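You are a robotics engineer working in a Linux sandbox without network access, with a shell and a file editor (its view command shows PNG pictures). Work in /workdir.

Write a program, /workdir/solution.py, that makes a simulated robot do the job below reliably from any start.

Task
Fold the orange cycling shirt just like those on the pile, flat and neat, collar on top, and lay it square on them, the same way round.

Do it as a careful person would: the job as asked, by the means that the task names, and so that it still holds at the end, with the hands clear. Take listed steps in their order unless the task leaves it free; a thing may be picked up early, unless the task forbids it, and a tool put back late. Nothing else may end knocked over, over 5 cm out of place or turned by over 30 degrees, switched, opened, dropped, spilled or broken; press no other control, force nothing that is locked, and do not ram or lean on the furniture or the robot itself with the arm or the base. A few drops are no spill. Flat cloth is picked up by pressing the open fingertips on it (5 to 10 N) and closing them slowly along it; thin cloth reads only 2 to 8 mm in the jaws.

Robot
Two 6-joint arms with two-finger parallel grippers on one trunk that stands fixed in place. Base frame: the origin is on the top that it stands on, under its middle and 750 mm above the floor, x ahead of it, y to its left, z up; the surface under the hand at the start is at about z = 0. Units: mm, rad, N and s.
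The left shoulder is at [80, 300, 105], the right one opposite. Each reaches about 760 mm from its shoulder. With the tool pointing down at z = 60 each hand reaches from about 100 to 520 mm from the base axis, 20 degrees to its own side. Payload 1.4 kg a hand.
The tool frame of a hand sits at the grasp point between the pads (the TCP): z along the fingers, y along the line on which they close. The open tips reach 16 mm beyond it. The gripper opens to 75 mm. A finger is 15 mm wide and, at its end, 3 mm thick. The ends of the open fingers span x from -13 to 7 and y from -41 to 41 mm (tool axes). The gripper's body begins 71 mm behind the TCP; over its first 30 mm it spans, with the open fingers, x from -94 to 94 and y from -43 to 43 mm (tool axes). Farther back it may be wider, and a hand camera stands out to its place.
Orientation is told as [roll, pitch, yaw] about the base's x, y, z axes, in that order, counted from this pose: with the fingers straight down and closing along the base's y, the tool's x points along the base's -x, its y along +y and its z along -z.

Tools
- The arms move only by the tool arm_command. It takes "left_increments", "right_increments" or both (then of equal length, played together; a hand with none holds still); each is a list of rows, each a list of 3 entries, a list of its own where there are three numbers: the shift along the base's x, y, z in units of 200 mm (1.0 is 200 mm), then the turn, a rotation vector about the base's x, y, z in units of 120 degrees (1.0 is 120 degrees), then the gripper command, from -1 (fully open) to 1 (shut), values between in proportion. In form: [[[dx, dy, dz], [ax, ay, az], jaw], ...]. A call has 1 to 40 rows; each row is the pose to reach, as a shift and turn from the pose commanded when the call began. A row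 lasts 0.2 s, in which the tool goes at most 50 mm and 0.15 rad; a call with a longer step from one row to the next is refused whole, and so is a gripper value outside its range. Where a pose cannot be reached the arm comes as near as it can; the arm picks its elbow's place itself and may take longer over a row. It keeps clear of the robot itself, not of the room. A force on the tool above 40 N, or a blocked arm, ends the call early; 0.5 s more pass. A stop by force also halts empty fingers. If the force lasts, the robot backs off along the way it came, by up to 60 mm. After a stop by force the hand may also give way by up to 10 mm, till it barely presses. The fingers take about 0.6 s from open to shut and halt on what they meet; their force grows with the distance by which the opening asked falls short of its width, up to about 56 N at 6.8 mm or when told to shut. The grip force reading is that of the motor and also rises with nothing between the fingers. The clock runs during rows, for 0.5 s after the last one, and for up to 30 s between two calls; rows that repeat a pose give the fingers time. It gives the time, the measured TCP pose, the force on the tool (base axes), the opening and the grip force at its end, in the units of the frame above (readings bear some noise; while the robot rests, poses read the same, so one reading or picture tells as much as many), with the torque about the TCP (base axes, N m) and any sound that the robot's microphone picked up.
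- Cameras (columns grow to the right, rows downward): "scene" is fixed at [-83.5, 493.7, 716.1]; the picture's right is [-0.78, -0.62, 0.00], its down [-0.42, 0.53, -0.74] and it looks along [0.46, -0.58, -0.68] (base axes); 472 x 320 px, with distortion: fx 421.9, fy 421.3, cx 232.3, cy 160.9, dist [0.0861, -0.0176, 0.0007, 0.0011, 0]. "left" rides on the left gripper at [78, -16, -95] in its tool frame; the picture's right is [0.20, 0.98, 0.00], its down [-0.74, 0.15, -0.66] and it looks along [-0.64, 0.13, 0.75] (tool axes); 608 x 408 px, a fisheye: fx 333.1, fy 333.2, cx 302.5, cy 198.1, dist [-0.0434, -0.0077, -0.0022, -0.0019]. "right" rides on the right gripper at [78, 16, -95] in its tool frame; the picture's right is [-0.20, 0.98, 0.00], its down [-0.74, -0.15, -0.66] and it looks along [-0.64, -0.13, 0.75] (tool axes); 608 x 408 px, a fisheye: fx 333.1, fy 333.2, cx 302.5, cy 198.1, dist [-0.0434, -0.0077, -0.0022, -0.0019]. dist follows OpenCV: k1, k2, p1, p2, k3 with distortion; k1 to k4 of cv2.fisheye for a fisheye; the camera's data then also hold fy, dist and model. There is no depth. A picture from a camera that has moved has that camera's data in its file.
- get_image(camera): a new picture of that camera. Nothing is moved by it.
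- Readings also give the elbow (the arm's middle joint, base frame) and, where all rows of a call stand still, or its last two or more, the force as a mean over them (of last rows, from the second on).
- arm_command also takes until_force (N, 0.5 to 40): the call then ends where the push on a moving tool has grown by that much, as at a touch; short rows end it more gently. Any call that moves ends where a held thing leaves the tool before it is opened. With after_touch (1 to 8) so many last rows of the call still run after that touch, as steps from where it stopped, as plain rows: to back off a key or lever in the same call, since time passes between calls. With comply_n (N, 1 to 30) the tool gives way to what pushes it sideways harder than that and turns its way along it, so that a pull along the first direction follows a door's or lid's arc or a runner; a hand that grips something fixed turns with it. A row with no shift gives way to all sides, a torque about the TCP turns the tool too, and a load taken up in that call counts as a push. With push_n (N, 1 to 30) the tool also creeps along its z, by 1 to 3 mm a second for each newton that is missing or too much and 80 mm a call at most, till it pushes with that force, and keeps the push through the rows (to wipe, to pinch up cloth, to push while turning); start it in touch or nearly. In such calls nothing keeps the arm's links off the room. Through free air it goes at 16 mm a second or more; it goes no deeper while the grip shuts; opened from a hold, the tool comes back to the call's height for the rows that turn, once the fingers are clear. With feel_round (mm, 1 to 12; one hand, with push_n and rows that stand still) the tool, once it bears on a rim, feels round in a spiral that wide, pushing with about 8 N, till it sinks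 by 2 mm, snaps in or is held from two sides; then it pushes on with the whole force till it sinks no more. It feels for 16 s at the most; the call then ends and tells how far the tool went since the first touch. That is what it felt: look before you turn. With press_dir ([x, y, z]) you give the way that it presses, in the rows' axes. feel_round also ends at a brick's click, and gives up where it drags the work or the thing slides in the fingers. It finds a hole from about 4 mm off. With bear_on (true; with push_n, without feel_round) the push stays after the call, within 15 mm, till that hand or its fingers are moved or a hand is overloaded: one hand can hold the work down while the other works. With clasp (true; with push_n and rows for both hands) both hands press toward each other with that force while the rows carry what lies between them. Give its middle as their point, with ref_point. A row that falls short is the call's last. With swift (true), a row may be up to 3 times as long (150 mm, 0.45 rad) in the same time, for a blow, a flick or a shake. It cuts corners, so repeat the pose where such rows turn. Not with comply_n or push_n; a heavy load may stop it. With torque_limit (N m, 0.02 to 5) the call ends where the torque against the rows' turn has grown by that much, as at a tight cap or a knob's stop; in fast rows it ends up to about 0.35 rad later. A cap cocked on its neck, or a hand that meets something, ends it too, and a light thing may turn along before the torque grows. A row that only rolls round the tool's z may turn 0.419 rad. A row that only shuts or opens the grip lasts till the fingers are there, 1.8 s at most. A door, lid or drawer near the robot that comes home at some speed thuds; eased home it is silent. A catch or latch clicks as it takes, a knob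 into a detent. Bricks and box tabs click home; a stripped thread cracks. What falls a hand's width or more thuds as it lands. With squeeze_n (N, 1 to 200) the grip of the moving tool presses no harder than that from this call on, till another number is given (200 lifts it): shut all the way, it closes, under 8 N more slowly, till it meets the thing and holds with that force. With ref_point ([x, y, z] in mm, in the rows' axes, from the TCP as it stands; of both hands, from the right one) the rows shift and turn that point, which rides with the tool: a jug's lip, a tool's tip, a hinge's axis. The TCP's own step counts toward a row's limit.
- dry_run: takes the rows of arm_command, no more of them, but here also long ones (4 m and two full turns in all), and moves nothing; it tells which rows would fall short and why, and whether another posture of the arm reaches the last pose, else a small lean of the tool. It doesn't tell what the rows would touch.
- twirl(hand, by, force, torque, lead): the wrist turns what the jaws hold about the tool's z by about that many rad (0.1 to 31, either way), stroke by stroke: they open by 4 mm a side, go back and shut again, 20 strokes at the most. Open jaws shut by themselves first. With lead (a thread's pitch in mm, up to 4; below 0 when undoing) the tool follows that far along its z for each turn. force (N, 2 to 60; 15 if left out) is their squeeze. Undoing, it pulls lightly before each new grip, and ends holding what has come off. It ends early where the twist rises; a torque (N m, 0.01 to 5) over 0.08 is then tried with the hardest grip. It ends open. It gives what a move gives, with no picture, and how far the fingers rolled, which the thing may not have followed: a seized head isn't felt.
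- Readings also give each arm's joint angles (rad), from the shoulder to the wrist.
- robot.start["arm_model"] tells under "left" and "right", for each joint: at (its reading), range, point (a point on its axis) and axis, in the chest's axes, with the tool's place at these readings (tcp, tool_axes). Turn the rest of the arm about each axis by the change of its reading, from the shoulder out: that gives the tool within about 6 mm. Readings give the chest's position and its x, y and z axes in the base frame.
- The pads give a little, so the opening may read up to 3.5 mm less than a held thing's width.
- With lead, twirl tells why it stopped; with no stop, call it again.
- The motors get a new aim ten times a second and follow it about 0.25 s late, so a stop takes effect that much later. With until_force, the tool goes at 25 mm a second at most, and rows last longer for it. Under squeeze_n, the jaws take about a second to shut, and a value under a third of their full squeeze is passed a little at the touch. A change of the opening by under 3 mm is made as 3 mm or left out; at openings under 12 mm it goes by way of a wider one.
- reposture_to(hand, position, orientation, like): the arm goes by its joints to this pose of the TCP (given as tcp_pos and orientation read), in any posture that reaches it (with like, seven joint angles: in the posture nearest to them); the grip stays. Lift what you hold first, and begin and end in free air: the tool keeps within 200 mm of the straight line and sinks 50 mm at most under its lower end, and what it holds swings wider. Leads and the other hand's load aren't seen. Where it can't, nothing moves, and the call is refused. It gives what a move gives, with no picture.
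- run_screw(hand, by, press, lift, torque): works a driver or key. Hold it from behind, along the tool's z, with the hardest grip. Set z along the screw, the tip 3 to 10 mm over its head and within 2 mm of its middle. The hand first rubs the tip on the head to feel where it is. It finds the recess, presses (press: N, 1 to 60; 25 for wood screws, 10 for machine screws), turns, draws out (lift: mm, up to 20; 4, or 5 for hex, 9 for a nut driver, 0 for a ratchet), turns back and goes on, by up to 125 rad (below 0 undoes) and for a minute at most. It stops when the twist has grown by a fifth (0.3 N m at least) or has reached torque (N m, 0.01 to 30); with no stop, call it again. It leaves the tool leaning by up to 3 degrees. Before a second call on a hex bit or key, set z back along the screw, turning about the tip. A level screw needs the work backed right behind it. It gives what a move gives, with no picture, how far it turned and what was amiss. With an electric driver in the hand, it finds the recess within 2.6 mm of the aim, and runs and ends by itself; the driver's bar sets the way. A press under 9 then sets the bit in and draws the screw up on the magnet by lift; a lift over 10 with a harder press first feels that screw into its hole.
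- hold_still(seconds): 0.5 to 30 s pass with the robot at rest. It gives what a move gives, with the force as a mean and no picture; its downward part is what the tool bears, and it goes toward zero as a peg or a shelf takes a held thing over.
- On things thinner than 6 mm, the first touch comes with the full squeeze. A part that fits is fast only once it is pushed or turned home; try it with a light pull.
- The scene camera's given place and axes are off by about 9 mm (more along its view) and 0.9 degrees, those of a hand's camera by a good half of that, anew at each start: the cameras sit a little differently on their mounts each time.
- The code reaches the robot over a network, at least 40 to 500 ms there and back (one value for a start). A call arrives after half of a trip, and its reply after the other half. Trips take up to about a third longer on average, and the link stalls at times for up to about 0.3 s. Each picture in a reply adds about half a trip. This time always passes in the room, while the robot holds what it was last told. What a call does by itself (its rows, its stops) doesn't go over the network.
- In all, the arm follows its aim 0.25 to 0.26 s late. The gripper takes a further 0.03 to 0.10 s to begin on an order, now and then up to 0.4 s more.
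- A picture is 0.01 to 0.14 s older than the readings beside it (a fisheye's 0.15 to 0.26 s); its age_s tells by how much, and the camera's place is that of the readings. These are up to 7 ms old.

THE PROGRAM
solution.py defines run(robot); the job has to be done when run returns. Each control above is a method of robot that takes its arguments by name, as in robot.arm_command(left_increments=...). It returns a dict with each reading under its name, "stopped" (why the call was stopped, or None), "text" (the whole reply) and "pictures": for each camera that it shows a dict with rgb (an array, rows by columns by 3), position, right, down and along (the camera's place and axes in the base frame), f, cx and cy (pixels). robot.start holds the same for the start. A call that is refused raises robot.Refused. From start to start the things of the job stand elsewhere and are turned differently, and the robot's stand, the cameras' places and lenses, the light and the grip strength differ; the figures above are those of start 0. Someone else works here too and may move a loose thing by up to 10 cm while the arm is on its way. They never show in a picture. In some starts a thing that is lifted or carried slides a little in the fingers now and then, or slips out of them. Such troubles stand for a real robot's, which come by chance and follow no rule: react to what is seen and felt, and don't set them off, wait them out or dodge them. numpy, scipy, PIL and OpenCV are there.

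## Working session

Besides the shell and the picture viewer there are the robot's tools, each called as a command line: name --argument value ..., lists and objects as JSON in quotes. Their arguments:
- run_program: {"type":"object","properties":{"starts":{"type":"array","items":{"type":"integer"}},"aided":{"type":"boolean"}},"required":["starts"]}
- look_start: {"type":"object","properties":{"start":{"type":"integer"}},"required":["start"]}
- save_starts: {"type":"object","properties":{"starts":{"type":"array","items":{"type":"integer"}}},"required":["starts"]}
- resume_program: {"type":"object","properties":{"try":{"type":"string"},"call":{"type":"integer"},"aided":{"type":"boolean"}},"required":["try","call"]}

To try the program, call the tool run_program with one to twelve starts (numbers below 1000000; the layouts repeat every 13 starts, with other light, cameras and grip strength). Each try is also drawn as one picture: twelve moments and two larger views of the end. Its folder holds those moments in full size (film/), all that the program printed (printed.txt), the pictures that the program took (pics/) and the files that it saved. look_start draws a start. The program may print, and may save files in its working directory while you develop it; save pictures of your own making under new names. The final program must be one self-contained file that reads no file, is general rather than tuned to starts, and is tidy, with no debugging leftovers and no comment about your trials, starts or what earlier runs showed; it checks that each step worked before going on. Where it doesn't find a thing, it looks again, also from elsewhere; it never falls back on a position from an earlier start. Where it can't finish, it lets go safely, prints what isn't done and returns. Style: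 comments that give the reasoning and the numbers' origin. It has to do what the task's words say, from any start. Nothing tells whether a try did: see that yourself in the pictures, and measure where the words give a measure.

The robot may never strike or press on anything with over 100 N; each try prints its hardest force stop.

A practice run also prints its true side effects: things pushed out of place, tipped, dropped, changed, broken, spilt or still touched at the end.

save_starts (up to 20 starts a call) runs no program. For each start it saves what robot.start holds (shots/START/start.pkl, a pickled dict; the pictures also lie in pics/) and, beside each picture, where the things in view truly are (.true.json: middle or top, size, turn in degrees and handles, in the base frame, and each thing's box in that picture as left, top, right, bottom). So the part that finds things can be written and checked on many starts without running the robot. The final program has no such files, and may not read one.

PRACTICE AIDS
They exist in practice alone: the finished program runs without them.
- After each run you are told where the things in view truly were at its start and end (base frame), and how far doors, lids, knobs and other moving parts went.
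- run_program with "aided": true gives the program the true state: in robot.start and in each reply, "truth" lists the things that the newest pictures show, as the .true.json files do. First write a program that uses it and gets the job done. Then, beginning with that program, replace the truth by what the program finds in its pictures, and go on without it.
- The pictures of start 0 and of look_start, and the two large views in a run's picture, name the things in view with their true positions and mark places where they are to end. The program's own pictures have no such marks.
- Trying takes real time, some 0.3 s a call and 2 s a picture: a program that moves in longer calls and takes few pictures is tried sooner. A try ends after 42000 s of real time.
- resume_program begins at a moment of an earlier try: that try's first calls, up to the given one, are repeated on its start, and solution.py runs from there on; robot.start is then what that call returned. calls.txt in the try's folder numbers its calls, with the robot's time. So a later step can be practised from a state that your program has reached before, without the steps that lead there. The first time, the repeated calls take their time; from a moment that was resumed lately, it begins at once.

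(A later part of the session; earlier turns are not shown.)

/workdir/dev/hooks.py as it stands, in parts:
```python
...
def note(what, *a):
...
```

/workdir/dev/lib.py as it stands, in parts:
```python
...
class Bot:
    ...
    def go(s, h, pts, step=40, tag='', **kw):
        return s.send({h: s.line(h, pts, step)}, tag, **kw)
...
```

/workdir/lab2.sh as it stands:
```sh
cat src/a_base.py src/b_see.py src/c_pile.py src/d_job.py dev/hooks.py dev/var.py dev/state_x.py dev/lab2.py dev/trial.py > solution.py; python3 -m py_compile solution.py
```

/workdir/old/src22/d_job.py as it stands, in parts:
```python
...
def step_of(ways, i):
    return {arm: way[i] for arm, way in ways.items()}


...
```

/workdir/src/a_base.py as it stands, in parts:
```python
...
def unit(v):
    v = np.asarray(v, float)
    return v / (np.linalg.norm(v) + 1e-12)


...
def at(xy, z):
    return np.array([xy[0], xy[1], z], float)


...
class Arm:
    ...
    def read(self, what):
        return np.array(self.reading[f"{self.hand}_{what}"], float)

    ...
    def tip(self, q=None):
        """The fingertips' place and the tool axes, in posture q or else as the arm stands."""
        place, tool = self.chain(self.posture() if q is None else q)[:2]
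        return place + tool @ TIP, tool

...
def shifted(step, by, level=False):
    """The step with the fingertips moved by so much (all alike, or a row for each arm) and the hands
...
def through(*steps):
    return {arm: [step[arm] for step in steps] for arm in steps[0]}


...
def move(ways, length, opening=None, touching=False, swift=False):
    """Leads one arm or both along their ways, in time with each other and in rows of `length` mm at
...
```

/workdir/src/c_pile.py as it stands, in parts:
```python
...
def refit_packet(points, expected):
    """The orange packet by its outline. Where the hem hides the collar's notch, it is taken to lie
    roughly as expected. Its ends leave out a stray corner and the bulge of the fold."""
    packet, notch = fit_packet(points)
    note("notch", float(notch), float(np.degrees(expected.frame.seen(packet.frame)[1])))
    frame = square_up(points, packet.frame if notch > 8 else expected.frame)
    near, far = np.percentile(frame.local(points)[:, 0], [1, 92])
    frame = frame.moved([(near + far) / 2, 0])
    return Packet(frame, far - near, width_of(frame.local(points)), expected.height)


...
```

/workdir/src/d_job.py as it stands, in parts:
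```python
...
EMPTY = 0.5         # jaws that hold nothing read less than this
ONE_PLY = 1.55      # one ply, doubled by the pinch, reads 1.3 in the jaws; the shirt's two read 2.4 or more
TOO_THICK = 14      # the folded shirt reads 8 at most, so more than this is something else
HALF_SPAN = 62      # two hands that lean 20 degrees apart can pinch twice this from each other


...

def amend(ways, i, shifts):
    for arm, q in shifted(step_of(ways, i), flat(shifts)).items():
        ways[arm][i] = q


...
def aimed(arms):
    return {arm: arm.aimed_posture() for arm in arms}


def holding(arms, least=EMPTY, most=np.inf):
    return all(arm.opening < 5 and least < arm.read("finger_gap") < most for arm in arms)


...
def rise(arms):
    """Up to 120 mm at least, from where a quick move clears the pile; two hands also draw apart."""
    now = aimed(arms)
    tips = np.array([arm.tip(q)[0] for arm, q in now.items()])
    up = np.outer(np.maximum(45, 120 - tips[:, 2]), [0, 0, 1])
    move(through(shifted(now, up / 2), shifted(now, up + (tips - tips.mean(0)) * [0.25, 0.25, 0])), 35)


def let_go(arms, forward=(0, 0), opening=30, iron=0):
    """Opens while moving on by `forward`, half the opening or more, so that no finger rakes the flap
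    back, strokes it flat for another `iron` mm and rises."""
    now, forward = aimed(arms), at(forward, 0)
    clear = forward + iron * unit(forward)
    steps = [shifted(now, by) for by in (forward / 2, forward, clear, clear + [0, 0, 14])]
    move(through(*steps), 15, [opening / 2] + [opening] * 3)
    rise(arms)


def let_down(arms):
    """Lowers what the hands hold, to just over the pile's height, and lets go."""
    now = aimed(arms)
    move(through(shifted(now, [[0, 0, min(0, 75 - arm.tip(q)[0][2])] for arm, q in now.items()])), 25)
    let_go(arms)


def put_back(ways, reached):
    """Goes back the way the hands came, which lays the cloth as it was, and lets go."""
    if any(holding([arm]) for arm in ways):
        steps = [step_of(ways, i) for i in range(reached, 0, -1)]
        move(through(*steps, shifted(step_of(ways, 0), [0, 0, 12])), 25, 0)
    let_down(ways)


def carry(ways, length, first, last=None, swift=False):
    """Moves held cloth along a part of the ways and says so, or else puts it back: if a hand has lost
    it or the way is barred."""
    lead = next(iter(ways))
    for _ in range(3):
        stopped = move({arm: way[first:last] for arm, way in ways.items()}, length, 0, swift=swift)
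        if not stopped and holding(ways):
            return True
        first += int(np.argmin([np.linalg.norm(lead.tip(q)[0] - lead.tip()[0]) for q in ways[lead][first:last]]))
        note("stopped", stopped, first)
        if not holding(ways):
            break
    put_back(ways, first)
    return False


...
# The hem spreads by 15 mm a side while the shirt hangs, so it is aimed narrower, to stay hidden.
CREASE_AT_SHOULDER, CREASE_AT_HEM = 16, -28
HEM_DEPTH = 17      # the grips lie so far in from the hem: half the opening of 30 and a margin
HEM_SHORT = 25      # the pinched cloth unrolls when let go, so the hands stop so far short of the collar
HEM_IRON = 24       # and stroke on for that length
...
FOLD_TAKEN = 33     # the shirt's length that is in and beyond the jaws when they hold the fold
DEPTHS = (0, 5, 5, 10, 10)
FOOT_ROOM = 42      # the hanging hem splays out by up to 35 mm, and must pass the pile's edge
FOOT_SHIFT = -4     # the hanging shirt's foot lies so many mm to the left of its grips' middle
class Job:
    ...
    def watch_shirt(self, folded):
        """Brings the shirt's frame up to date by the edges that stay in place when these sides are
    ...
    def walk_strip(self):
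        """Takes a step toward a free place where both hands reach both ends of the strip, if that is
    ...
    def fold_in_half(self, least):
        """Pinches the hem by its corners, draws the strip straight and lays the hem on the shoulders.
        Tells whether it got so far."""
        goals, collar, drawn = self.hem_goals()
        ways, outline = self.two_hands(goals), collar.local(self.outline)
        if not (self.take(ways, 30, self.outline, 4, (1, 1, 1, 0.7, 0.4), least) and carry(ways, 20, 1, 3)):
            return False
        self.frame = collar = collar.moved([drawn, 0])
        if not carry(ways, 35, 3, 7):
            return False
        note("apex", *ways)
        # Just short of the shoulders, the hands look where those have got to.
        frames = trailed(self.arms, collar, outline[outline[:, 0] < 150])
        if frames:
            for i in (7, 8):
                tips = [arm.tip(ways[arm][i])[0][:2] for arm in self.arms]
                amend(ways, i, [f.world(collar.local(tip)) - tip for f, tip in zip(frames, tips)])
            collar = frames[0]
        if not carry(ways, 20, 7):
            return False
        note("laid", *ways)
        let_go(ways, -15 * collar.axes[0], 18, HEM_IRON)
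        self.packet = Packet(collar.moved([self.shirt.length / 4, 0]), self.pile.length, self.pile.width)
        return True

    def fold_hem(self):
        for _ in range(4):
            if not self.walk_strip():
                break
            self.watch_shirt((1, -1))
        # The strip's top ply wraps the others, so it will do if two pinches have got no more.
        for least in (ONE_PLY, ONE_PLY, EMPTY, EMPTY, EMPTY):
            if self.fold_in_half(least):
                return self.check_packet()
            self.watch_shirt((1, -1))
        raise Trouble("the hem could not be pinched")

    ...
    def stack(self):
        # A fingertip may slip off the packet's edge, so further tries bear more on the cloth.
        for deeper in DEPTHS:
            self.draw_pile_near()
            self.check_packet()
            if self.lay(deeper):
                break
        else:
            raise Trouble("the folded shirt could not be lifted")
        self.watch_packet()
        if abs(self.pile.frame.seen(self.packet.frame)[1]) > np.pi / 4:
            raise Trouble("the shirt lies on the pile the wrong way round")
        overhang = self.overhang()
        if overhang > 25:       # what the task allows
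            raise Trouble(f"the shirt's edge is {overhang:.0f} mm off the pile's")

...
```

```bash
cd /workdir; for r in 023 031 035; do echo RUN $r; python3 dev/widths.py $r; python3 dev/meas.py $r; done; cat dev/widths.py; cat dev/hems.py
```

```text
RUN 023
023_start64 strip+ [79 77 73 68 66] strip- [83 83 82 84 85] pack [163. 160. 158. 162.] final [184. 183. 165. 158.] 12 None
023_start65 strip+ [78 78 74 70 69] strip- [81 86 86 88 87] pack [167. 172. 169. 162.] final [191. 192. 172. 160.] 3 None
023_start66 strip+ [76 77 72 65 64] strip- [89 89 87 85 81] pack [164. 165. 163. 161.] final [183. 188. 177. 166.] 1 {'RELAY': 
023_start67 strip+ [80 84 90 92 96] strip- [83 81 73 65 58] pack [168. 169. 170. 164.] final [210. 208. 185. 165.] 2 None
023_start68 strip+ [87 90 89 93 93] strip- [86 84 81 71 63] pack [178. 177. 175. 172.] final [189. 192. 180. 171.] 3 None
023_start69 strip+ [83 84 83 87 91] strip- [74 74 67 64 61] pack [161. 163. 158. 153.] final [181. 192. 174. 162.] 4 None
023_start70 strip+ [80 78 76 69 65] strip- [87 88 90 92 93] pack [168. 169. 165. 170.] final [189. 204. 179. 174.] 5 {'RELAY': 
023_start71 strip+ [83 81 80 78 76] strip- [88 87 83 84 86] pack [172. 171. 167. 167.] final [180. 188. 174. 167.] 6 None
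023_start72 strip+ [90 87 81 78 77] strip- [95 91 86 86 86] pack [179. 178. 171. 166.] final [197. 190. 176. 168.] 7 None
023_start73 strip+ [85 88 82 79 77] strip- [78 79 81 82 81] pack [169. 168. 163. 164.] final [174. 172. 162. 155.] 8 None
023_start74 strip+ [82 83 87 85 82] strip- [86 84 79 80 82] pack [166. 164. 163. 167.] final [183. 187. 172. 169.] 9 {'RELAY': 
023_start75 strip+ [76 75 72 67 62] strip- [88 87 86 88 91] pack [164. 162. 161. 163.] final [193. 205. 178. 167.] 10 None
mean [ 82.  82.  80.  78.  76.  85.  84.  82.  81.  80. 168. 168. 165. 164.
 188. 192. 174. 165.]
sd   [ 4.  5.  6. 10. 11.  5.  5.  6.  9. 11.  5.  5.  5.  4.  9. 10.  6.  5.]
s64 L [-90 -89 -88 -85 -86 -87] R [98 99 93 85 76 74] box u -121 119 v -90 99 size 190 x 234 fill 0.87 ==survey
s65 L [-98 -94 -93 -82 -78 -79] R [ 96  99 100  92  86  83] box u -120 113 v -98 100 size 194 x 237 fill 0.85 ==survey
s66 L [-87 -87 -90 -88 -81 -83] R [100 101  99  92  89  85] box u -128 123 v -90 101 size 191 x 251 fill 0.86 ==survey
s67 L [-91 -93 -90 -85 -76 -77] R [125 121 114 106  96  89] box u -117 110 v -93 125 size 216 x 228 fill 0.82 ==survey
s68 L [ -99 -100  -99  -94  -93  -92] R [94 94 92 87 85 80] box u -122 120 v -100 94 size 194 x 241 fill 0.88 ==survey
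s69 L [-86 -94 -92 -89 -86 -86] R [105 103  99  89  83  81] box u -123 120 v -94 105 size 196 x 244 fill 0.84 ==survey
s70 L [-104 -104  -99  -93  -92  -91] R [ 90 107 100  90  85  86] box u -122 117 v -104 107 size 211 x 239 fill 0.83 ==survey
s71 L [-97 -99 -97 -91 -90 -89] R [86 92 91 86 82 80] box u -117 119 v -99 93 size 192 x 235 fill 0.88 ==survey
s72 L [-96 -94 -92 -86 -84 -83] R [105 103  98  93  89  86] box u -117 111 v -96 105 size 201 x 226 fill 0.87 ==survey
s73 L [-86 -85 -83 -81 -80 -81] R [92 90 89 84 81 76] box u -126 107 v -86 92 size 179 x 233 fill 0.89 ==survey
s74 L [-91 -90 -88 -84 -87 -86] R [100  99  95  89  85  85] box u -125 111 v -91 100 size 190 x 236 fill 0.89 ==survey
s75 L [ -95 -105 -102  -93  -85  -85] R [101 104  98  88  84  83] box u -125 121 v -105 104 size 208 x 244 fill 0.82 ==survey
RUN 031
/workdir/runs/031_start101 list index out of range
031_start89 strip+ [77 77 74 73 72] strip- [94 91 84 81 82] pack [174. 177. 174. 171.] final [170. 178. 176. 166.] 11 {'CUFF_GR
031_start90 strip+ [86 87 88 87 87] strip- [80 75 68 65 62] pack [164. 163. 160. 162.] final [177. 188. 168. 155.] 12 None
031_start91 strip+ [88 87 88 87 84] strip- [80 78 72 64 59] pack [169. 167. 163. 162.] final [184. 181. 164. 156.] 0 None
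031_start92 strip+ [81 77 68 68 67] strip- [96 96 95 90 81] pack [179. 178. 175. 167.] final [181. 183. 171. 169.] 1 {'CUFF_GRI
031_start93 strip+ [ 92  92  93 100 105] strip- [84 84 76 68 57] pack [167. 173. 172. 164.] final [175. 195. 174. 169.] 2 None
031_start94 strip+ [88 88 88 84 81] strip- [87 85 73 69 66] pack [174. 174. 167. 162.] final [188. 186. 170. 162.] 3 {'CUFF_GRI
031_start95 strip+ [78 77 70 65 61] strip- [79 79 81 85 88] pack [158. 158. 154. 156.] final [172. 183. 162. 148.] 4 None
031_start96 strip+ [85 85 90 96 98] strip- [79 77 71 62 57] pack [165. 163. 167. 171.] final [167. 185. 167. 161.] 5 {'CUFF_GRI
031_start97 strip+ [77 75 72 70 69] strip- [84 86 84 84 86] pack [160. 160. 160. 163.] final [174. 187. 174. 162.] 6 {'CUFF_GRI
031_start98 strip+ [87 86 87 94 98] strip- [92 87 78 70 60] pack [177. 174. 169. 165.] final [181. 190. 173. 168.] 7 None
031_start99 strip+ [86 85 88 96 99] strip- [84 82 75 64 55] pack [172. 167. 166. 164.] final [178. 176. 166. 164.] 8 {'CUFF_GRI
mean [ 84.  83.  82.  84.  84.  85.  84.  78.  73.  68. 169. 169. 166. 164.
 177. 185. 170. 162.]
sd   [ 5.  5.  9. 12. 14.  6.  6.  7. 10. 12.  7.  7.  6.  4.  6.  5.  4.  6.]
tart101 - substring not found
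s89 L [-88 -87 -86 -87 -88 -88] R [90 95 98 92 85 82] box u -109 126 v -88 98 size 186 x 234 fill 0.88 ==survey
s90 L [-91 -91 -89 -87 -86 -86] R [ 92 100  93  86  75  72] box u -122 118 v -92 100 size 191 x 240 fill 0.84 ==survey
s91 L [-99 -95 -92 -86 -86 -81] R [94 91 85 83 81 79] box u -134 106 v -100 94 size 193 x 237 fill 0.86 ==survey
s92 L [-92 -91 -88 -82 -80 -79] R [90 91 90 88 89 90] box u -129 123 v -92 92 size 182 x 249 fill 0.89 ==survey
s93 L [-81 -98 -92 -85 -78 -81] R [ 99 101  98  94  93  91] box u -125 111 v -98 101 size 199 x 235 fill 0.86 ==survey
s94 L [-96 -96 -94 -90 -90 -88] R [96 94 90 85 78 77] box u -122 109 v -97 96 size 193 x 230 fill 0.87 ==survey
s95 L [-91 -91 -86 -83 -82 -82] R [90 96 93 82 73 69] box u -128 111 v -91 98 size 190 x 238 fill 0.84 ==survey
s96 L [ -97 -100  -96  -88  -85  -84] R [85 93 89 82 80 81] box u -120 119 v -100 94 size 194 x 234 fill 0.84 ==survey
s97 L [-90 -93 -91 -86 -85 -85] R [ 89  95 103  92  84  81] box u -116 129 v -93 104 size 198 x 242 fill 0.84 ==survey
s98 L [-100  -99  -96  -90  -85  -84] R [95 94 91 87 85 84] box u -122 109 v -101 95 size 196 x 229 fill 0.88 ==survey
s99 L [-92 -91 -88 -83 -85 -83] R [88 89 88 86 86 80] box u -122 106 v -92 90 size 182 x 228 fill 0.89 ==survey
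RUN 035
35_start102 strip+ [89 84 80 70 64] strip- [93 90 86 86 86] pack [182. 178. 170. 164.] final [182. 185. 175. 174.] 11 None
35_start103 strip+ [89 84 80 75 76] strip- [102  93  81  69  56] pack [190. 185. 172. 168.] final [171. 183. 176. 154.] 4 None
35_start104 strip+ [100  97  94  96  98] strip- [95 87 80 66 57] pack [192. 189. 180. 173.] final [203. 198. 183. 174.] 0 None
35_start105 strip+ [85 85 76 71 67] strip- [99 98 90 79 66] pack [188. 190. 181. 167.] final [196. 204. 186. 170.] 1 None
35_start106 strip+ [93 87 79 81 81] strip- [98 94 85 71 59] pack [189. 185. 176. 164.] final [195. 191. 177. 164.] 2 None
35_start107 strip+ [101  99  94  95  96] strip- [85 85 75 66 57] pack [191. 185. 177. 167.] final [197. 195. 180. 171.] 3 None
35_start108 strip+ [90 86 84 74 67] strip- [93 87 78 76 73] pack [182. 178. 170. 167.] final [188. 190. 178. 163.] 4 None
35_start109 strip+ [97 94 92 95 96] strip- [87 82 74 65 55] pack [183. 181. 174. 172.] final [171. 199. 184. 167.] 5 None
35_start110 strip+ [93 91 91 85 84] strip- [87 82 71 69 68] pack [178. 177. 168. 164.] final [183. 187. 171. 164.] 6 None
/workdir/runs/035_start111 list index out of range
35_start113 strip+ [88 86 85 80 75] strip- [98 93 83 83 82] pack [183. 178. 173. 169.] final [196. 192. 177. 168.] 9 None
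35_start114 strip+ [85 80 74 68 64] strip- [84 87 85 80 78] pack [170. 171. 164. 159.] final [183. 186. 169. 162.] 10 None
mean [ 92.  88.  84.  81.  79.  93.  89.  81.  74.  67. 184. 182. 173. 167.
 188. 192. 178. 166.]
sd   [ 5.  6.  7. 10. 13.  6.  5.  6.  7. 11.  6.  6.  5.  4. 10.  6.  5.  6.]
102 L [-96 -96 -93 -90 -89 -89] R [93 91 90 89 87 87] box u -117 126 v -96 93 size 188 x 242 fill 0.89 ==survey
103 L [-102 -104 -102  -98  -95  -90] R [83 81 88 83 79 70] box u -110 127 v -105 88 size 191 x 238 fill 0.84 ==survey
104 L [-108 -106 -102  -95  -93  -89] R [99 97 94 90 87 87] box u -122 108 v -108 99 size 207 x 228 fill 0.87 ==survey
105 L [-114 -116 -113 -102  -94  -89] R [91 91 87 85 82 82] box u -125 124 v -116 91 size 209 x 243 fill 0.84 ==survey
106 L [-100  -98  -96  -91  -88  -85] R [99 97 93 89 84 81] box u -122 105 v -100 99 size 199 x 227 fill 0.86 ==survey
107 L [-99 -99 -95 -89 -84 -85] R [101 102  99  94  91  88] box u -127 122 v -100 102 size 202 x 248 fill 0.87 ==survey
108 L [-105 -103 -101  -96  -93  -90] R [87 92 91 87 76 77] box u -117 116 v -105 94 size 198 x 232 fill 0.85 ==survey
tart109 - substring not found
110 L [-92 -92 -89 -84 -80 -78] R [98 98 96 91 88 87] box u -114 125 v -92 99 size 191 x 237 fill 0.87 ==survey
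tart111 - substring not found
113 L [-99 -96 -94 -89 -88 -86] R [101  99  96  89  85  84] box u -118 113 v -99 101 size 200 x 229 fill 0.85 ==survey
114 L [-100 -102  -98  -94  -94  -93] R [90 91 84 78 72 71] box u -119 122 v -102 91 size 193 x 239 fill 0.86 ==survey
exec(open('/workdir/dev/viz.py').read())
import re
def org(im):
    h,s,v=np.moveaxis(cv2.cvtColor(cv2.GaussianBlur(im,(0,0),1).astype(np.float32)/255,cv2.COLOR_BGR2HSV),-1,0)
    m=(((h<33)|(h>352))&(s>0.42)&(v>0.2)).astype(np.uint8)
    n,l,st,_=cv2.connectedComponentsWithStats(m); m=(l==1+st[1:,4].argmax()).astype(np.uint8)
    return m
def edges(m,rows,res,c0):
    out=[]
    for r in rows:
        c=np.nonzero(m[r-3:r+4].max(0))[0]; out.append((c.min()*res+c0,c.max()*res+c0) if len(c) else (np.nan,np.nan))
    return np.array(out)
for r in sys.argv[1].split(','):
    A=[]
    for d in sorted(glob.glob(f'/workdir/runs/{r}_start*')):
        try:
            L=open(d+'/log.txt').read(); var=re.findall('VARIANT (.*)',L)[0]
            t=sorted(glob.glob(d+'/v*top.jpg'))[1]; e=edges(org(cv2.imread(t)),[50+u for u in (35,100,215,330,400)],1,-190)
            p=sorted(glob.glob(d+'/v*pack.jpg'))[-1]; ep=edges(org(cv2.imread(p)),[int((160+u)/.7) for u in (-75,-40,20,85)],.7,-150)
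            f=sorted(glob.glob(d+'/v*final.jpg'))[0]; ef=edges(org(cv2.imread(f)),[int((160+u)/.7) for u in (-90,-50,20,85)],.7,-150)
            row=np.r_[e[:,1],-e[:,0],np.ptp(ep,axis=1),np.ptp(ef,axis=1)]; A.append(row)
            print(d[-11:],'strip+',e[:,1].round(),'strip-',-e[:,0].round(),'pack',np.ptp(ep,axis=1).round(),'final',np.ptp(ef,axis=1).round(),var[:12])
        except Exception as x: print(d,x)
    print('mean',np.nanmean(A,0).round()); print('sd  ',np.nanstd(A,0).round())
import glob,re,sys,numpy as np
rows=[]
for r in sys.argv[1].split(','):
  for d in sorted(glob.glob(f'/workdir/runs/{r}_start*'),key=lambda d:int(d.split('start')[1])%13):
    L=open(d+'/log.txt').read(); s=int(d.split('start')[1]); out=f'{r} {s:3d} L{s%13:2d} '
    for name,sec in re.findall(r'^== (\w+)\n(.*?)(?=^== |\Z)',L,re.M|re.S):
        if name not in('fold_sleeve','fold_in_half','lay'): continue
        m=re.findall(r'([lr]) n=(?:1[5-9]|2\d) tip \[\s*\S+\s+\S+\s+(\S+?)\s*\] err \[[^\]]+\] lean (\d+) hd \S+ F \[[^\]]+\] gap (\S+)',sec)
        m=m[:1 if name=='fold_sleeve' else 2]
        out+='| '+name[-4:]+' '+' '.join(f'{h}{float(z):3.0f} g{float(g):.1f}' for h,z,l,g in m)+(' X' if 'FAILED' in sec else '')+' '
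        if name=='fold_in_half':
            g=re.findall(r't=\S+ ([lr]) .* gap (\S+)',sec[:sec.index('TRAILED')] if 'TRAILED' in sec else sec)[-2:]; out+='-> '+' '.join(x[1] for x in g)+' '
    print(out)
```

```bash
cd /workdir; for r in 023 030 031 035; do for d in runs/${r}_start*; do python3 - "$d" <<'E'
import sys,re
d=sys.argv[1]; L=open(d+'/log.txt').read().split('\n')
st=None
for i,l in enumerate(L):
    if l.startswith('STRIP'): st=l; ip=[]
    if l.startswith('INPLACE') and st: ip.append(l[8:])
    if l.startswith('GAP fold_in_half'):
        hd=[re.search(r'lean (\S+) hd (\S+)',x).groups() for x in L[i-2:i]]
        print(d[5:], int(d.split('start')[1])%13, l[17:], '|', st[6:], '|', hd, ip)
E
done; done | cut -c1-230
```

```text
023_start64 12 2.9 1.9 | [ 147.61 -300.5 ] 31.6 [412.41  12.73] 0.04 62.0 100 | [('14', '34'), ('8', '-4')] ['left 29 [-3.1  -2.56] 0.95', 'right 43 [-2.19 -0.02] 0.74']
023_start65 0 3.0 3.5 | [93.88 16.41] -7.43 [413.37   2.5 ] 0.02 62.0 60 | [('21', '24'), ('22', '-8')] ['left 74 [-1.91 -4.15] 1.71', 'right 95 [-9.83  3.78] 1.08']
023_start66 1 3.1 2.5 | [86.   55.05] -3.78 [ 4.1404e+02 -3.5000e-01] 0.02 62.0 80 | [('14', '-175'), ('18', '173')] ['left 102 [-1.01  1.03] 0.98', 'right 38 [-2.16 -1.86] 1.64']
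023_start67 2 2.7 5.4 | [72.32 25.86] -5.14 [416.34   1.82] 0.01 62.0 90 | [('20', '-7'), ('21', '-4')] ['left 51 [-5.97 -6.68] 1.0', 'right 76 [-5.61  3.22] 0.73']
023_start68 3 2.9 3.4 | [98.66 37.06] -4.01 [413.77  11.07] 0.05 62.0 70 | [('22', '-177'), ('19', '164')] ['left 97 [-4.88 -2.84] 1.03', 'right 34 [-2.93  8.48] 0.85']
023_start69 4 3.4 1.9 | [ 160.17 -291.22] 32.18 [412.49  19.2 ] 0.09 62.0 80 | [('15', '37'), ('9', '-9')] ['left 104 [-1.52 -3.81] 0.85', 'right 61 [-5.4   0.53] 0.77']
023_start70 5 3.1 3.8 | [ 151.71 -298.21] 37.12 [413.06  12.23] 0.06 62.23 90 | [('13', '41'), ('9', '-4')] ['left 116 [ 2.48 -9.05] 0.8', 'right 95 [-4.03 -5.42] 1.29']
023_start71 6 3.2 3.7 | [ 171.85 -314.8 ] 38.07 [414.59  18.69] 0.07 64.77 100 | [('10', '42'), ('9', '-3')] ['left 83 [-0.84 -4.57] 0.86', 'right 91 [-5.35 -2.9 ] 1.46']
023_start72 7 2.4 3.0 | [79.21 -1.8 ] 0.51 [413.16  -2.64] -0.01 65.15 70 | [('18', '-179'), ('16', '-177')] ['left 101 [-6.46  0.17] 1.38', 'right 112 [-2.83  3.95] 1.02']
023_start73 8 3.2 4.8 | [ 90.51 -35.19] 5.23 [417.53   2.32] 0.01 62.0 70 | [('19', '5'), ('15', '-4')] ['left 48 [-4.46  0.6 ] 2.24', 'right 98 [-5.95 -3.38] 1.58']
023_start74 9 2.7 2.3 | [87.76 52.89] -0.88 [416.65  -7.59] -0.05 64.37 70 | [('16', '-178'), ('19', '164')] ['left 97 [-9.18  6.14] 2.13', 'right 35 [-0.07  1.59] 1.97']
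023_start75 10 2.7 3.1 | [ 148.89 -277.42] 30.14 [416.43   9.57] 0.05 62.0 80 | [('23', '36'), ('3', '-7')] ['left 44 [ 2.97 -1.75] 1.81', 'right 35 [-3.97  0.49] 0.7']
030_start76 11 3.8 3.3 | [ 140.43 -270.14] 31.0 [413.23  12.07] 0.03 66.03 90 | [('9', '33'), ('6', '-4')] ['left 132 [-6.01  2.24] 0.8', 'right 79 [-4.26 -5.43] 1.99']
030_start77 12 3.1 3.8 | [ 143.83 -280.07] 27.79 [411.53   1.42] 0.02 68.02 90 | [('17', '30'), ('2', '-13')] ['left 128 [-5.27  1.02] 0.93', 'right 91 [-2.94 -4.51] 2.57']
030_start78 0 2.8 3.6 | [87.22 26.02] -7.87 [412.71  -1.74] 0.0 71.88 70 | [('21', '14'), ('18', '-9')] ['left 85 [ 3.26 -8.13] 1.06', 'right 87 [-3.46 -0.56] 0.76']
030_start79 1 3.1 1.2 | [92.19 38.68] 0.25 [414.53 -17.2 ] -0.09 62.0 70 | [('14', '-175'), ('17', '171')] ['left 98 [-3.53  4.04] 1.23', 'right 32 [-2.32  1.42] 2.99']
030_start79 1 3.6 1.3 | [83.94 43.89] -0.73 [416.51  -3.19] -0.01 62.0 80 | [('22', '-1'), ('20', '165')] ['left 43 [ 2.51 -6.88] 1.41', 'right 67 [4.51 0.78] 1.52']
030_start79 1 2.9 1.5 | [92.31 41.22] -0.57 [416.47  -2.22] -0.01 62.0 70 | [('21', '-1'), ('20', '161')] ['left 53 [-4.31 -1.79] 1.79', 'right 46 [-1.76  2.99] 1.26']
030_start79 1 3.4 1.6 | [92.53 41.2 ] -0.4 [415.83  -0.66] 0.0 62.0 70 | [('21', '-1'), ('20', '167')] ['left 45 [-0.93 -1.51] 2.3', 'right 59 [1.41 3.92] 1.64']
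030_start80 2 3.6 4.5 | [78.97 28.45] -6.78 [416.22  15.7 ] 0.06 69.55 80 | [('17', '-5'), ('18', '-3')] ['left 57 [-8.09 -5.65] 1.4', 'right 100 [-8.96  3.61] 1.06']
030_start81 3 3.4 2.9 | [96.79  4.57] 3.13 [415.47  -1.53] -0.01 66.78 50 | [('17', '-177'), ('21', '154')] ['left 100 [-5.77 -0.58] 1.03', 'right 41 [-0.92 11.97] 1.72']
030_start82 4 3.2 2.7 | [ 158.59 -292.11] 35.13 [412.6    4.24] 0.02 70.68 80 | [('9', '36'), ('7', '-9')] ['left 103 [-0.11 -3.24] 0.94', 'right 89 [-5.3  -0.32] 2.48']
030_start83 5 3.0 3.2 | [ 153.05 -292.96] 31.3 [413.71  15.32] 0.05 65.14 90 | [('14', '34'), ('4', '-7')] ['left 116 [-2.13 -7.19] 1.22', 'right 81 [-4.67 -2.21] 1.54']
030_start84 6 2.2 1.8 | [ 161.44 -291.5 ] 30.35 [413.5   15.15] 0.06 73.62 80 | [('15', '33'), ('6', '-6')] ['left 123 [-0.27 -6.84] 0.73', 'right 85 [-3.86 -0.86] 1.73']
030_start86 8 2.7 3.4 | [88.9  -4.13] -1.37 [413.46  23.38] 0.12 64.58 60 | [('20', '4'), ('16', '-4')] ['left 67 [-3.4  -6.33] 1.56', 'right 100 [-5.58 -0.88] 1.87']
030_start87 9 3.6 1.7 | [85.55 56.59] -1.61 [4.1622e+02 3.7000e-01] 0.01 70.6 80 | [('12', '-177'), ('18', '166')] ['left 98 [-9.6   7.13] 1.65', 'right 41 [1.6  0.71] 1.98']
030_start88 10 2.4 2.4 | [ 134.51 -287.67] 27.49 [411.69  15.93] 0.07 70.31 100 | [('20', '33'), ('3', '-8')] ['left 25 [ 1.11 -0.44] 0.94', 'right 67 [-4.33  0.9 ] 0.88']
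031_start101 10 3.6 1.9 | [ 142.79 -285.13] 33.62 [414.2    5.65] 0.02 62.0 100 | [('15', '35'), ('3', '-5')] ['left 106 [ 2.69 -1.93] 1.05', 'right 81 [-6.86 -2.03] 0.92']
031_start89 11 4.2 1.5 | [ 159.34 -293.95] 32.37 [413.57  11.38] 0.03 62.0 80 | [('14', '34'), ('4', '-4')] ['left 125 [-4.16 -0.75] 0.8', 'right 83 [-5.47 -3.92] 0.91']
031_start89 11 3.9 2.0 | [ 160.06 -294.79] 33.33 [412.79   7.19] 0.03 62.0 80 | [('15', '35'), ('4', '-4')] ['left 113 [ 0.18 -0.48] 0.95', 'right 73 [-1.91 -1.82] 1.1']
031_start90 12 3.1 1.9 | [ 150.75 -294.85] 39.08 [413.06  10.11] 0.06 62.0 90 | [('13', '43'), ('11', '2')] ['left 47 [-2.18 -4.9 ] 1.2', 'right 89 [-1.61 -1.37] 1.19']
031_start91 0 3.1 2.9 | [86.36 14.3 ] -5.85 [415.9    3.68] -0.0 62.0 70 | [('21', '17'), ('22', '173')] ['left 43 [ 0.59 -7.49] 1.71', 'right 39 [-2.22  6.79] 1.58']
031_start92 1 2.7 1.9 | [93.58 51.9 ] -4.73 [410.28   9.8 ] 0.06 62.0 70 | [('16', '-175'), ('16', '177')] ['left 52 [0.61 0.6 ] 0.6', 'right 19 [-5.09 -0.02] 0.94']
031_start93 2 3.2 2.6 | [81.91 16.8 ] -5.77 [416.1  16.2] 0.09 63.66 80 | [('21', '-2'), ('18', '-3')] ['left 99 [-5.94 -3.52] 0.73', 'right 93 [-6.31  6.84] 1.0']
031_start94 3 2.7 1.5 | [93.4   4.06] 2.86 [416.47  -8.02] -0.04 62.0 50 | [('19', '8'), ('19', '160')] ['left 98 [-3.45 -1.79] 1.44', 'right 38 [-5.81 13.73] 0.98']
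031_start94 3 3.2 1.9 | [98.32 11.71] 0.71 [ 4.1782e+02 -2.8000e-01] -0.01 62.0 50 | [('19', '10'), ('18', '165')] ['left 110 [-5.94 -0.69] 0.95', 'right 32 [-10.74   5.02] 1.53']
031_start95 4 3.5 3.1 | [ 155.35 -299.94] 30.79 [413.9    5.53] 0.02 62.0 90 | [('19', '32'), ('2', '-10')] ['left 117 [ 0.04 -4.74] 1.69', 'right 90 [-6.34  0.25] 0.84']
031_start96 5 3.1 0.0 | [ 150.86 -300.88] 30.71 [413.05  12.77] 0.04 62.0 100 | [('16', '33'), ('3', '-8')] ['left 51 [-0.68 -2.44] 1.34', 'right 84 [-6.32 -2.01] 0.86']
031_start96 5 2.9 2.0 | [ 151.17 -300.33] 31.77 [412.19  10.48] 0.05 62.0 100 | [('15', '35'), ('2', '-5')] ['left 47 [ 0.83 -6.08] 1.37', 'right 79 [-5.47 -5.81] 1.63']
031_start97 6 2.9 2.4 | [ 163.62 -314.69] 33.97 [413.21  12.48] 0.04 62.0 100 | [('15', '36'), ('6', '-4')] ['left 25 [-0.47 -5.42] 1.61', 'right 24 [-1.63  1.68] 0.45']
031_start98 7 3.6 2.8 | [80.17 27.83] -5.64 [412.83  13.41] 0.07 62.0 80 | [('18', '-178'), ('19', '-179')] ['left 106 [-3.48  1.02] 1.19', 'right 45 [0.02 8.1 ] 1.52']
031_start99 8 2.6 3.3 | [84.19 -0.2 ] -1.62 [415.14  25.55] 0.13 62.0 60 | [('18', '3'), ('17', '-3')] ['left 48 [-0.84 -4.9 ] 1.48', 'right 91 [ 0.55 -3.49] 1.42']
035_start102 11 2.4 1.6 | [ 152.7  -289.83] 32.69 [411.91  -0.87] -0.01 62.0 90 | [('15', '32'), ('5', '-4')] ['left 10', 'right 20 [-1.24  2.11] 0.56']
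035_start103 12 2.7 2.0 | [ 158.8  -313.28] 32.94 [410.99   1.66] 0.02 62.0 100 | [('19', '35'), ('4', '-10')] ['left 69 [-0.81 -4.71] 1.15', 'right 85 [-2.85 -2.99] 1.14']
035_start104 0 3.9 2.7 | [ 77.55 -79.17] 7.83 [414.51  -0.63] -0.02 62.0 100 | [('20', '5'), ('10', '-4')] ['left 131 [ 2.71 -0.69] 1.41', 'right 94 [-1.71 -1.18] 1.21']
035_start105 1 2.8 2.0 | [90.82 67.08] -6.22 [413.81   9.54] 0.06 62.0 80 | [('10', '-176'), ('21', '175')] ['left 85 [-2.96 -0.21] 0.91', 'right 45 [-1.83 11.59] 1.37']
035_start106 2 0.8 3.1 | [75.08 32.25] -7.78 [413.44  20.5 ] 0.1 62.0 90 | [('21', '-176'), ('20', '-178')] ['left 98 [-6.64  5.21] 1.19', 'right 106 [-1.63 16.32] 1.05']
035_start106 2 4.7 4.3 | [76.45 31.69] -7.03 [413.91  17.42] 0.09 62.0 90 | [('18', '-177'), ('20', '-179')] ['left 97 [-5.38  3.6 ] 0.85', 'right 112 [-0.17 13.69] 1.35']
035_start107 3 3.5 2.0 | [96.98 41.63] -4.39 [415.15  10.14] 0.06 62.0 70 | [('20', '-178'), ('23', '170')] ['left 95 [-4.34 -0.18] 0.83', 'right 34 [-2.08 18.48] 1.14']
035_start108 4 2.1 3.1 | [ 135.01 -288.1 ] 28.38 [412.83  -6.25] -0.03 62.0 100 | [('21', '28'), ('1', '-7')] ['left 55 [ 1.3  -2.69] 0.97', 'right 76 [-1.66 -0.49] 0.86']
035_start109 5 3.1 1.6 | [ 153.56 -314.95] 36.61 [411.81   8.8 ] 0.04 62.0 110 | [('10', '39'), ('7', '-2')] ['left 84 [-0.61 -3.12] 1.43', 'right 83 [-5.33 -2.03] 0.86']
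035_start109 5 2.3 3.5 | [ 221.96 -231.2 ] 32.36 [412.25  37.57] 0.17 62.0 10 | [('9', '42'), ('7', '-4')] ['left 105 [-4.58 -4.15] 0.88', 'right 87 [-10.76  -6.54] 2.07']
035_start110 6 2.2 2.9 | [ 153.3  -283.89] 30.57 [415.84   9.69] 0.03 62.0 80 | [('16', '33'), ('5', '-4')] ['left 93 [ 0.66 -3.77] 1.19', 'right 73 [-1.5  -1.35] 1.29']
035_start111 7 3.6 2.2 | [84.42 36.97] -6.86 [412.98   1.37] 0.01 62.0 80 | [('14', '179'), ('20', '175')] ['left 87 [-6.21  1.58] 0.82', 'right 37 [-4.11  1.56] 1.11']
035_start113 9 3.4 1.3 | [86.16 56.19] -0.44 [414.34  -9.24] -0.06 62.0 70 | [('21', '-4'), ('19', '165')] ['left 111 [-8.63 -3.03] 0.83', 'right 38 [-2.35  3.77] 3.32']
035_start113 9 3.6 2.6 | [87.43 67.11] -2.31 [414.5   -1.65] -0.02 62.0 80 | [('20', '-3'), ('20', '171')] ['left 98 [-2.3  -5.36] 0.94', 'right 73 [1.68 3.9 ] 0.96']
035_start114 10 3.2 2.3 | [ 133.54 -290.65] 30.9 [411.78  10.61] 0.06 62.0 100 | [('18', '34'), ('2', '-3')] ['left 75 [ 2.33 -5.05] 1.36', 'right 80 [-6.54 -2.62] 1.14']
```

```bash
cd /workdir; cp -r src old/src35; python3 - <<'E'
import re
p='src/d_job.py'; s=open(p).read()
def rep(a,b):
    global s
    assert s.count(a)==1,(s.count(a),a)
    s=s.replace(a,b)
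rep('''ONE_PLY = 1.55      # one ply, doubled by the pinch, reads 1.3 in the jaws; the shirt's two read 2.4 or more
''','''ONE_PLY = 1.75      # one ply, doubled by the pinch, reads up to 1.6 in the jaws and slips easily
''')
rep('''HALF_SPAN = 62      # two hands that lean 20 degrees apart can pinch twice this from each other
''','''HALF_SPAN = 58      # two hands that lean 22 degrees apart can pinch twice this from each other
''')
rep('''def amend(ways, i, shifts):''','''def lowered(step, z):
    """The step with its fingertips at this height, unless they are lower."""
    return shifted(step, [[0, 0, min(0, z - arm.tip(q)[0][2])] for arm, q in step.items()])


def amend(ways, i, shifts):''')
rep('''    back, strokes it flat for another `iron` mm and rises."""
    now, forward = aimed(arms), at(forward, 0)
    clear = forward + iron * unit(forward)
    steps = [shifted(now, by) for by in (forward / 2, forward, clear, clear + [0, 0, 14])]
    move(through(*steps), 15, [opening / 2] + [opening] * 3)
    rise(arms)
''','''    back, strokes it flat for another `iron` mm and rises."""
    now, forward = aimed(arms), at(forward, 0)
    clear = forward + iron * unit(forward)
    steps = [shifted(now, by) for by in (forward / 2, forward, clear, clear + [0, 0, 14], clear + [0, 0, 54])]
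    move(through(*steps), 15, [opening / 2] + [opening] * 4)
    low, high = steps[-2:]
    # A fingertip may be caught in a hem or cuff and take it up, which shows when the jaws shut. The
    # hands then go down again, open wide and draw out along their fingers.
    for _ in range(3):
        move(through(high, high, high), 20, 0)
        if not any(holding([arm]) for arm in arms):
            break
        note("caught", *[arm.read("finger_gap") for arm in arms])
        high = shifted(low, [-45 * arm.tip(q)[1][:, 2] for arm, q in low.items()])
        move(through(low, low, low, low, high), 20, [18, 50, 50, 50, 50])
    rise(arms)
''')
rep('''    now = aimed(arms)
    move(through(shifted(now, [[0, 0, min(0, 75 - arm.tip(q)[0][2])] for arm, q in now.items()])), 25)
    let_go(arms)
''','''    move(through(lowered(aimed(arms), 75)), 25)
    let_go(arms)
''')
rep('''def put_back(ways, reached):
    """Goes back the way the hands came, which lays the cloth as it was, and lets go."""
    if any(holding([arm]) for arm in ways):
        steps = [step_of(ways, i) for i in range(reached, 0, -1)]
        move(through(*steps, shifted(step_of(ways, 0), [0, 0, 12])), 25, 0)
    let_down(ways)


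def carry(ways, length, first, last=None, swift=False):
''','''def put_back(ways, reached, home=0):
    """Goes back the way the hands came, which lays the cloth as it was, and lets go. Steps up to
    `home` have drawn it along the table; they are not undone, since pushed cloth crumples."""
    if any(holding([arm]) for arm in ways):
        steps = [step_of(ways, i) for i in range(reached, home, -1)]
        move(through(*steps, lowered(step_of(ways, home) if steps else aimed(ways), 14)), 25, 0)
    let_down(ways)


def carry(ways, length, first, last=None, swift=False, home=0):
''')
rep('''    put_back(ways, first)
    return False
''','''    put_back(ways, first, home)
    return False
''')
rep('''(1, 1, 1, 0.7, 0.4), least) and carry(ways, 20, 1, 3)):
''','''(1, 1, 1, 0.7, 0.4), least)
                and carry(ways, 20, 1, 3, home=2)):
''')
rep("if not carry(ways, 35, 3, 7):","if not carry(ways, 35, 3, 7, home=2):")
rep("if not carry(ways, 20, 7):","if not carry(ways, 20, 7, home=2):")
rep('''        for _ in range(4):
            if not self.walk_strip():
                break
            self.watch_shirt((1, -1))
        # The strip's top ply wraps the others, so it will do if two pinches have got no more.
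        for least in (ONE_PLY, ONE_PLY, EMPTY, EMPTY, EMPTY):
''','''        # The strip's top ply wraps the others, so it will do if three pinches have got no more.
        for least in (ONE_PLY, ONE_PLY, ONE_PLY, EMPTY, EMPTY, EMPTY):
            for _ in range(4):
                if not self.walk_strip():
                    break
                self.watch_shirt((1, -1))
''')
rep("CREASE_AT_SHOULDER, CREASE_AT_HEM = 16, -28","CREASE_AT_SHOULDER, CREASE_AT_HEM = 15, -24")
rep('''HEM_DEPTH = 17      # the grips lie so far in from the hem: half the opening of 30 and a margin
HEM_SHORT = 25 ''','''HEM_DEPTH = 23      # the grips lie so far in from the hem: half the opening of 30 and a margin
HEM_SHORT = 31 ''')
rep("DEPTHS = (0, 5, 5, 10, 10)\n","")
rep("for deeper in DEPTHS:","for deeper in (0, 5, 5, 10, 10):")
open(p,'w').write(s)
p='src/c_pile.py'; s=open(p).read()
rep("packet.frame if notch > 8 else","packet.frame if notch > 10 else")
open(p,'w').write(s)
E
grep -n HALF_SPAN src/d_job.py; sed -n 1,200p dev/fake.py
```

```text
10:HALF_SPAN = 58      # two hands that lean 22 degrees apart can pinch twice this from each other
579:        half = max(width_of(local[u > 0.55 * length]) / 2 - 19, HALF_SPAN)
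781:        middle, half = (across.max() + across.min()) / 2, max(np.ptp(across) / 2 - 26, HALF_SPAN) - deeper / 2
"""A stand-in robot: ideal arms, and flat drawings of ideal folds. Catches crashes and unreachable rows."""
import pickle,json,sys,time,os
os.makedirs('/tmp/fk',exist_ok=True); src=open('/workdir/solution.py').read()
exec(open('/workdir/dev/lib.py').read())
os.chdir('/tmp/fk')
class Fake:
    class Refused(Exception): pass
    def __init__(s,i,G):
        s.G=G
        s.start=pickle.load(open(f'/workdir/shots/{i}/start.pkl','rb'))
        s.start['truth']=t=json.load(open(f'/workdir/shots/{i}/pics/000_scene.true.json'))['things']
        c=np.array(t[0]['own_corners'])[:,:2]; n=np.array(t[0]['neck'][:2])
        s.frame=G['Frame'](n,G['bearing']((c[0]+c[1])/2-n)); s.pile=G['Frame'](t[1]['centre'][:2],np.radians(t[1]['yaw']-90))
        s.r={k:v for k,v in s.start.items() if k!='arm_model'}
        s.k={h:Kin(s.start,h) for h in('left','right')}
        s.c={h:[np.array(s.r[h+'_tcp_pos']),rpy(s.r[h+'_orientation'])] for h in s.k}
        s.q={h:s.k[h].q0.copy() for h in s.k}; s.pinches=0; s.cam={}
        for h in s.k:
            p=s.start['pictures'][h]; R=s.c[h][1]; s.cam[h]=(cam_axes(p)@R,R.T@(p['position']-s.c[h][0]))
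        for h in s.k: s.start['pictures'][h]=s.get_image(h)['pictures'][h]
    def arm_command(s,left_increments=None,right_increments=None,swift=False,push_n=None,**kw):
        s.r=dict(s.r); n=0; tr={}
        for h,rows in(('left',left_increments),('right',right_increments)):
            if not rows: continue
            assert len(rows)<=40; n=len(rows)
            p0,Q0=s.c[h]; pl,Ql=p0,Q0
            for d,a,j in rows:
                p=p0+200*np.array(d); Q=rotv(np.array(a)*2*np.pi/3)@Q0; m=3 if swift else 1
                assert np.linalg.norm(p-pl)<=50*m and np.linalg.norm(logr(Q@Ql.T))<=.15*m,('step',p-pl,logr(Q@Ql.T))
                assert -1<=j<=1
                q,e=s.k[h].ik(p,Q,s.q[h],margin=0)
                if e>1: print('   !!! unreachable',h,np.round(p),round(e,1),np.round(q,2))
                if swift and p[2]<30: print('   !!! low swift',h,np.round(p))
                s.q[h]=q; pl,Ql=p,Q; tr.setdefault(h,[]).append(q)
            
            s.c[h]=[p,Q]
            s.r[h+'_tcp_pos']=list(p); s.r[h+'_orientation']=list(Rot.from_matrix(Q@R0).as_euler('xyz'))
            s.r[h+'_joint angles']=list(np.insert(s.q[h],2,0)); s.r[h+'_finger_gap']=max(2.5,(1-j)*37.5)
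            s.r[h+'_wrist_force']=[0,0,6.0 if push_n else 0]; s.r['stopped']=None
        if '_S' in s.G and s.G['_S']['job']:
            J=s.G['_S']['job'].arms; gl=(np.zeros(3),0,np.zeros(3))
            for i in range(n):
                sp=[a.spheres(*a.chain(tr[a.hand][i] if a.hand in tr else s.q[a.hand])) for a in J]
                g=(np.linalg.norm(sp[0][:,None]-sp[1],axis=-1)-J[0].RADII[:,None]-J[0].RADII).min()
                if g<18: print('   !!! arms close',round(g),s.G['_S']['job'].stage,i,n,swift)
        s.r['time']+=.2*n+.8+(1 if push_n else 0)
        return s.r
    def dry_run(s,**k): return {'text':'x'}
    def hold_still(s,seconds): return s.r
    def get_image(s,camera):
        s.r['time']+=.4; G=s.G
        pic=dict(s.start['pictures'][camera])
        if camera!='scene':
            p,R=s.c[camera]; A=s.cam[camera][0]@R.T
            pic.update(position=p+R@s.cam[camera][1],right=A[0],down=A[1],along=A[2])
            im=np.full((408,608,3),50,np.uint8)
            def draw(fr,poly,z,col):
                P=fr.world(G['along_line'](np.vstack([poly,poly[:1]]),5))
                cv2.fillPoly(im,[np.round(project0(pic,np.c_[P,np.full(len(P),z)])*8).astype(np.int32)],col,cv2.LINE_AA,3)
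            yy,xx=np.mgrid[:408,:608]; d=G['unproject'](pic,np.c_[xx.ravel(),yy.ravel()][::1].astype(float))@A if not hasattr(s,'ray'+camera) else getattr(s,'ray'+camera)@A
            setattr(s,'ray'+camera,d@A.T); X=pic['position'][:2]+d[:,:2]*(-pic['position'][2]/np.minimum(d[:,2:],-.01))
            ok=(X[:,0]<545)&(X[:,0]>-100) if s.frame.origin[1]>-200 else (X.sum(1)<600)&(X[:,0]-X[:,1]<1100)
            for b in ((0,0),(60,300),(60,-300)): ok&=np.hypot(*(X-b).T)>(45 if b[1]==0 else 70)
            im[ok.reshape(408,608)]=215
            cut=G['Shirt'].CUT; k=s.pinches
            def half(sl,co,L=433): return cut if not sl else np.vstack([cut[:5],[(5,92)]+([(L,80)] if co else [(300,97),(433,100)])])
            def both(a,b): return np.vstack([a[::-1],b[1:]*[1,-1]])
            pk=both(half(1,1,208),half(1,1,208))
            job=G['_S']['job'] if '_S' in G else None
            draw(job.pile.frame if job and job.table else s.pile,pk-[96,0],32,(60,130,200))
            log=open('log.txt').read() if os.path.exists('log.txt') else ''
            fr=job.frame if job and job.frame and 'fold_sleeve' in log else s.frame
            k=log.count('GAP fold_sleeve'); c=0; k=min(k,2) if k!=1 or True else k
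            if job and job.packet: draw(job.packet.frame,pk-[96,0],job.packet.height+9,(235,120,50))
            elif log.count('GAP fold_across'): L=(318,208)[min(log.count('GAP fold_across'),2)-1]; draw(fr,both(half(1,1,L),half(1,1,L)),4,(235,120,50))
            else: draw(fr,both(half(k>0,c>0),half(k>1,c>1)),3,(235,120,50))
            pic['rgb']=im
        return {'pictures':{camera:pic},'truth':s.start['truth'],'stopped':None,'text':'taken'}
for i in map(int,sys.argv[1:]):
    os.system('rm -f /tmp/fk/*'); G={}; exec(compile(src,'solution.py','exec'),G)
    t=time.process_time(); f=Fake(i,G); G['run'](f)
    L=open('log.txt').read().split('\n') if os.path.exists('log.txt') else []
    print('start',i,'sim %.0f cpu %.1f'%(f.r['time'],time.process_time()-t),' '.join(l[5:].replace(' ','') if l.startswith('PLAN') else l for l in L if l.startswith(('PLAN ','GOAL','STEPS','STRIP','TRAILED','LAYSTRAIN'))))
```

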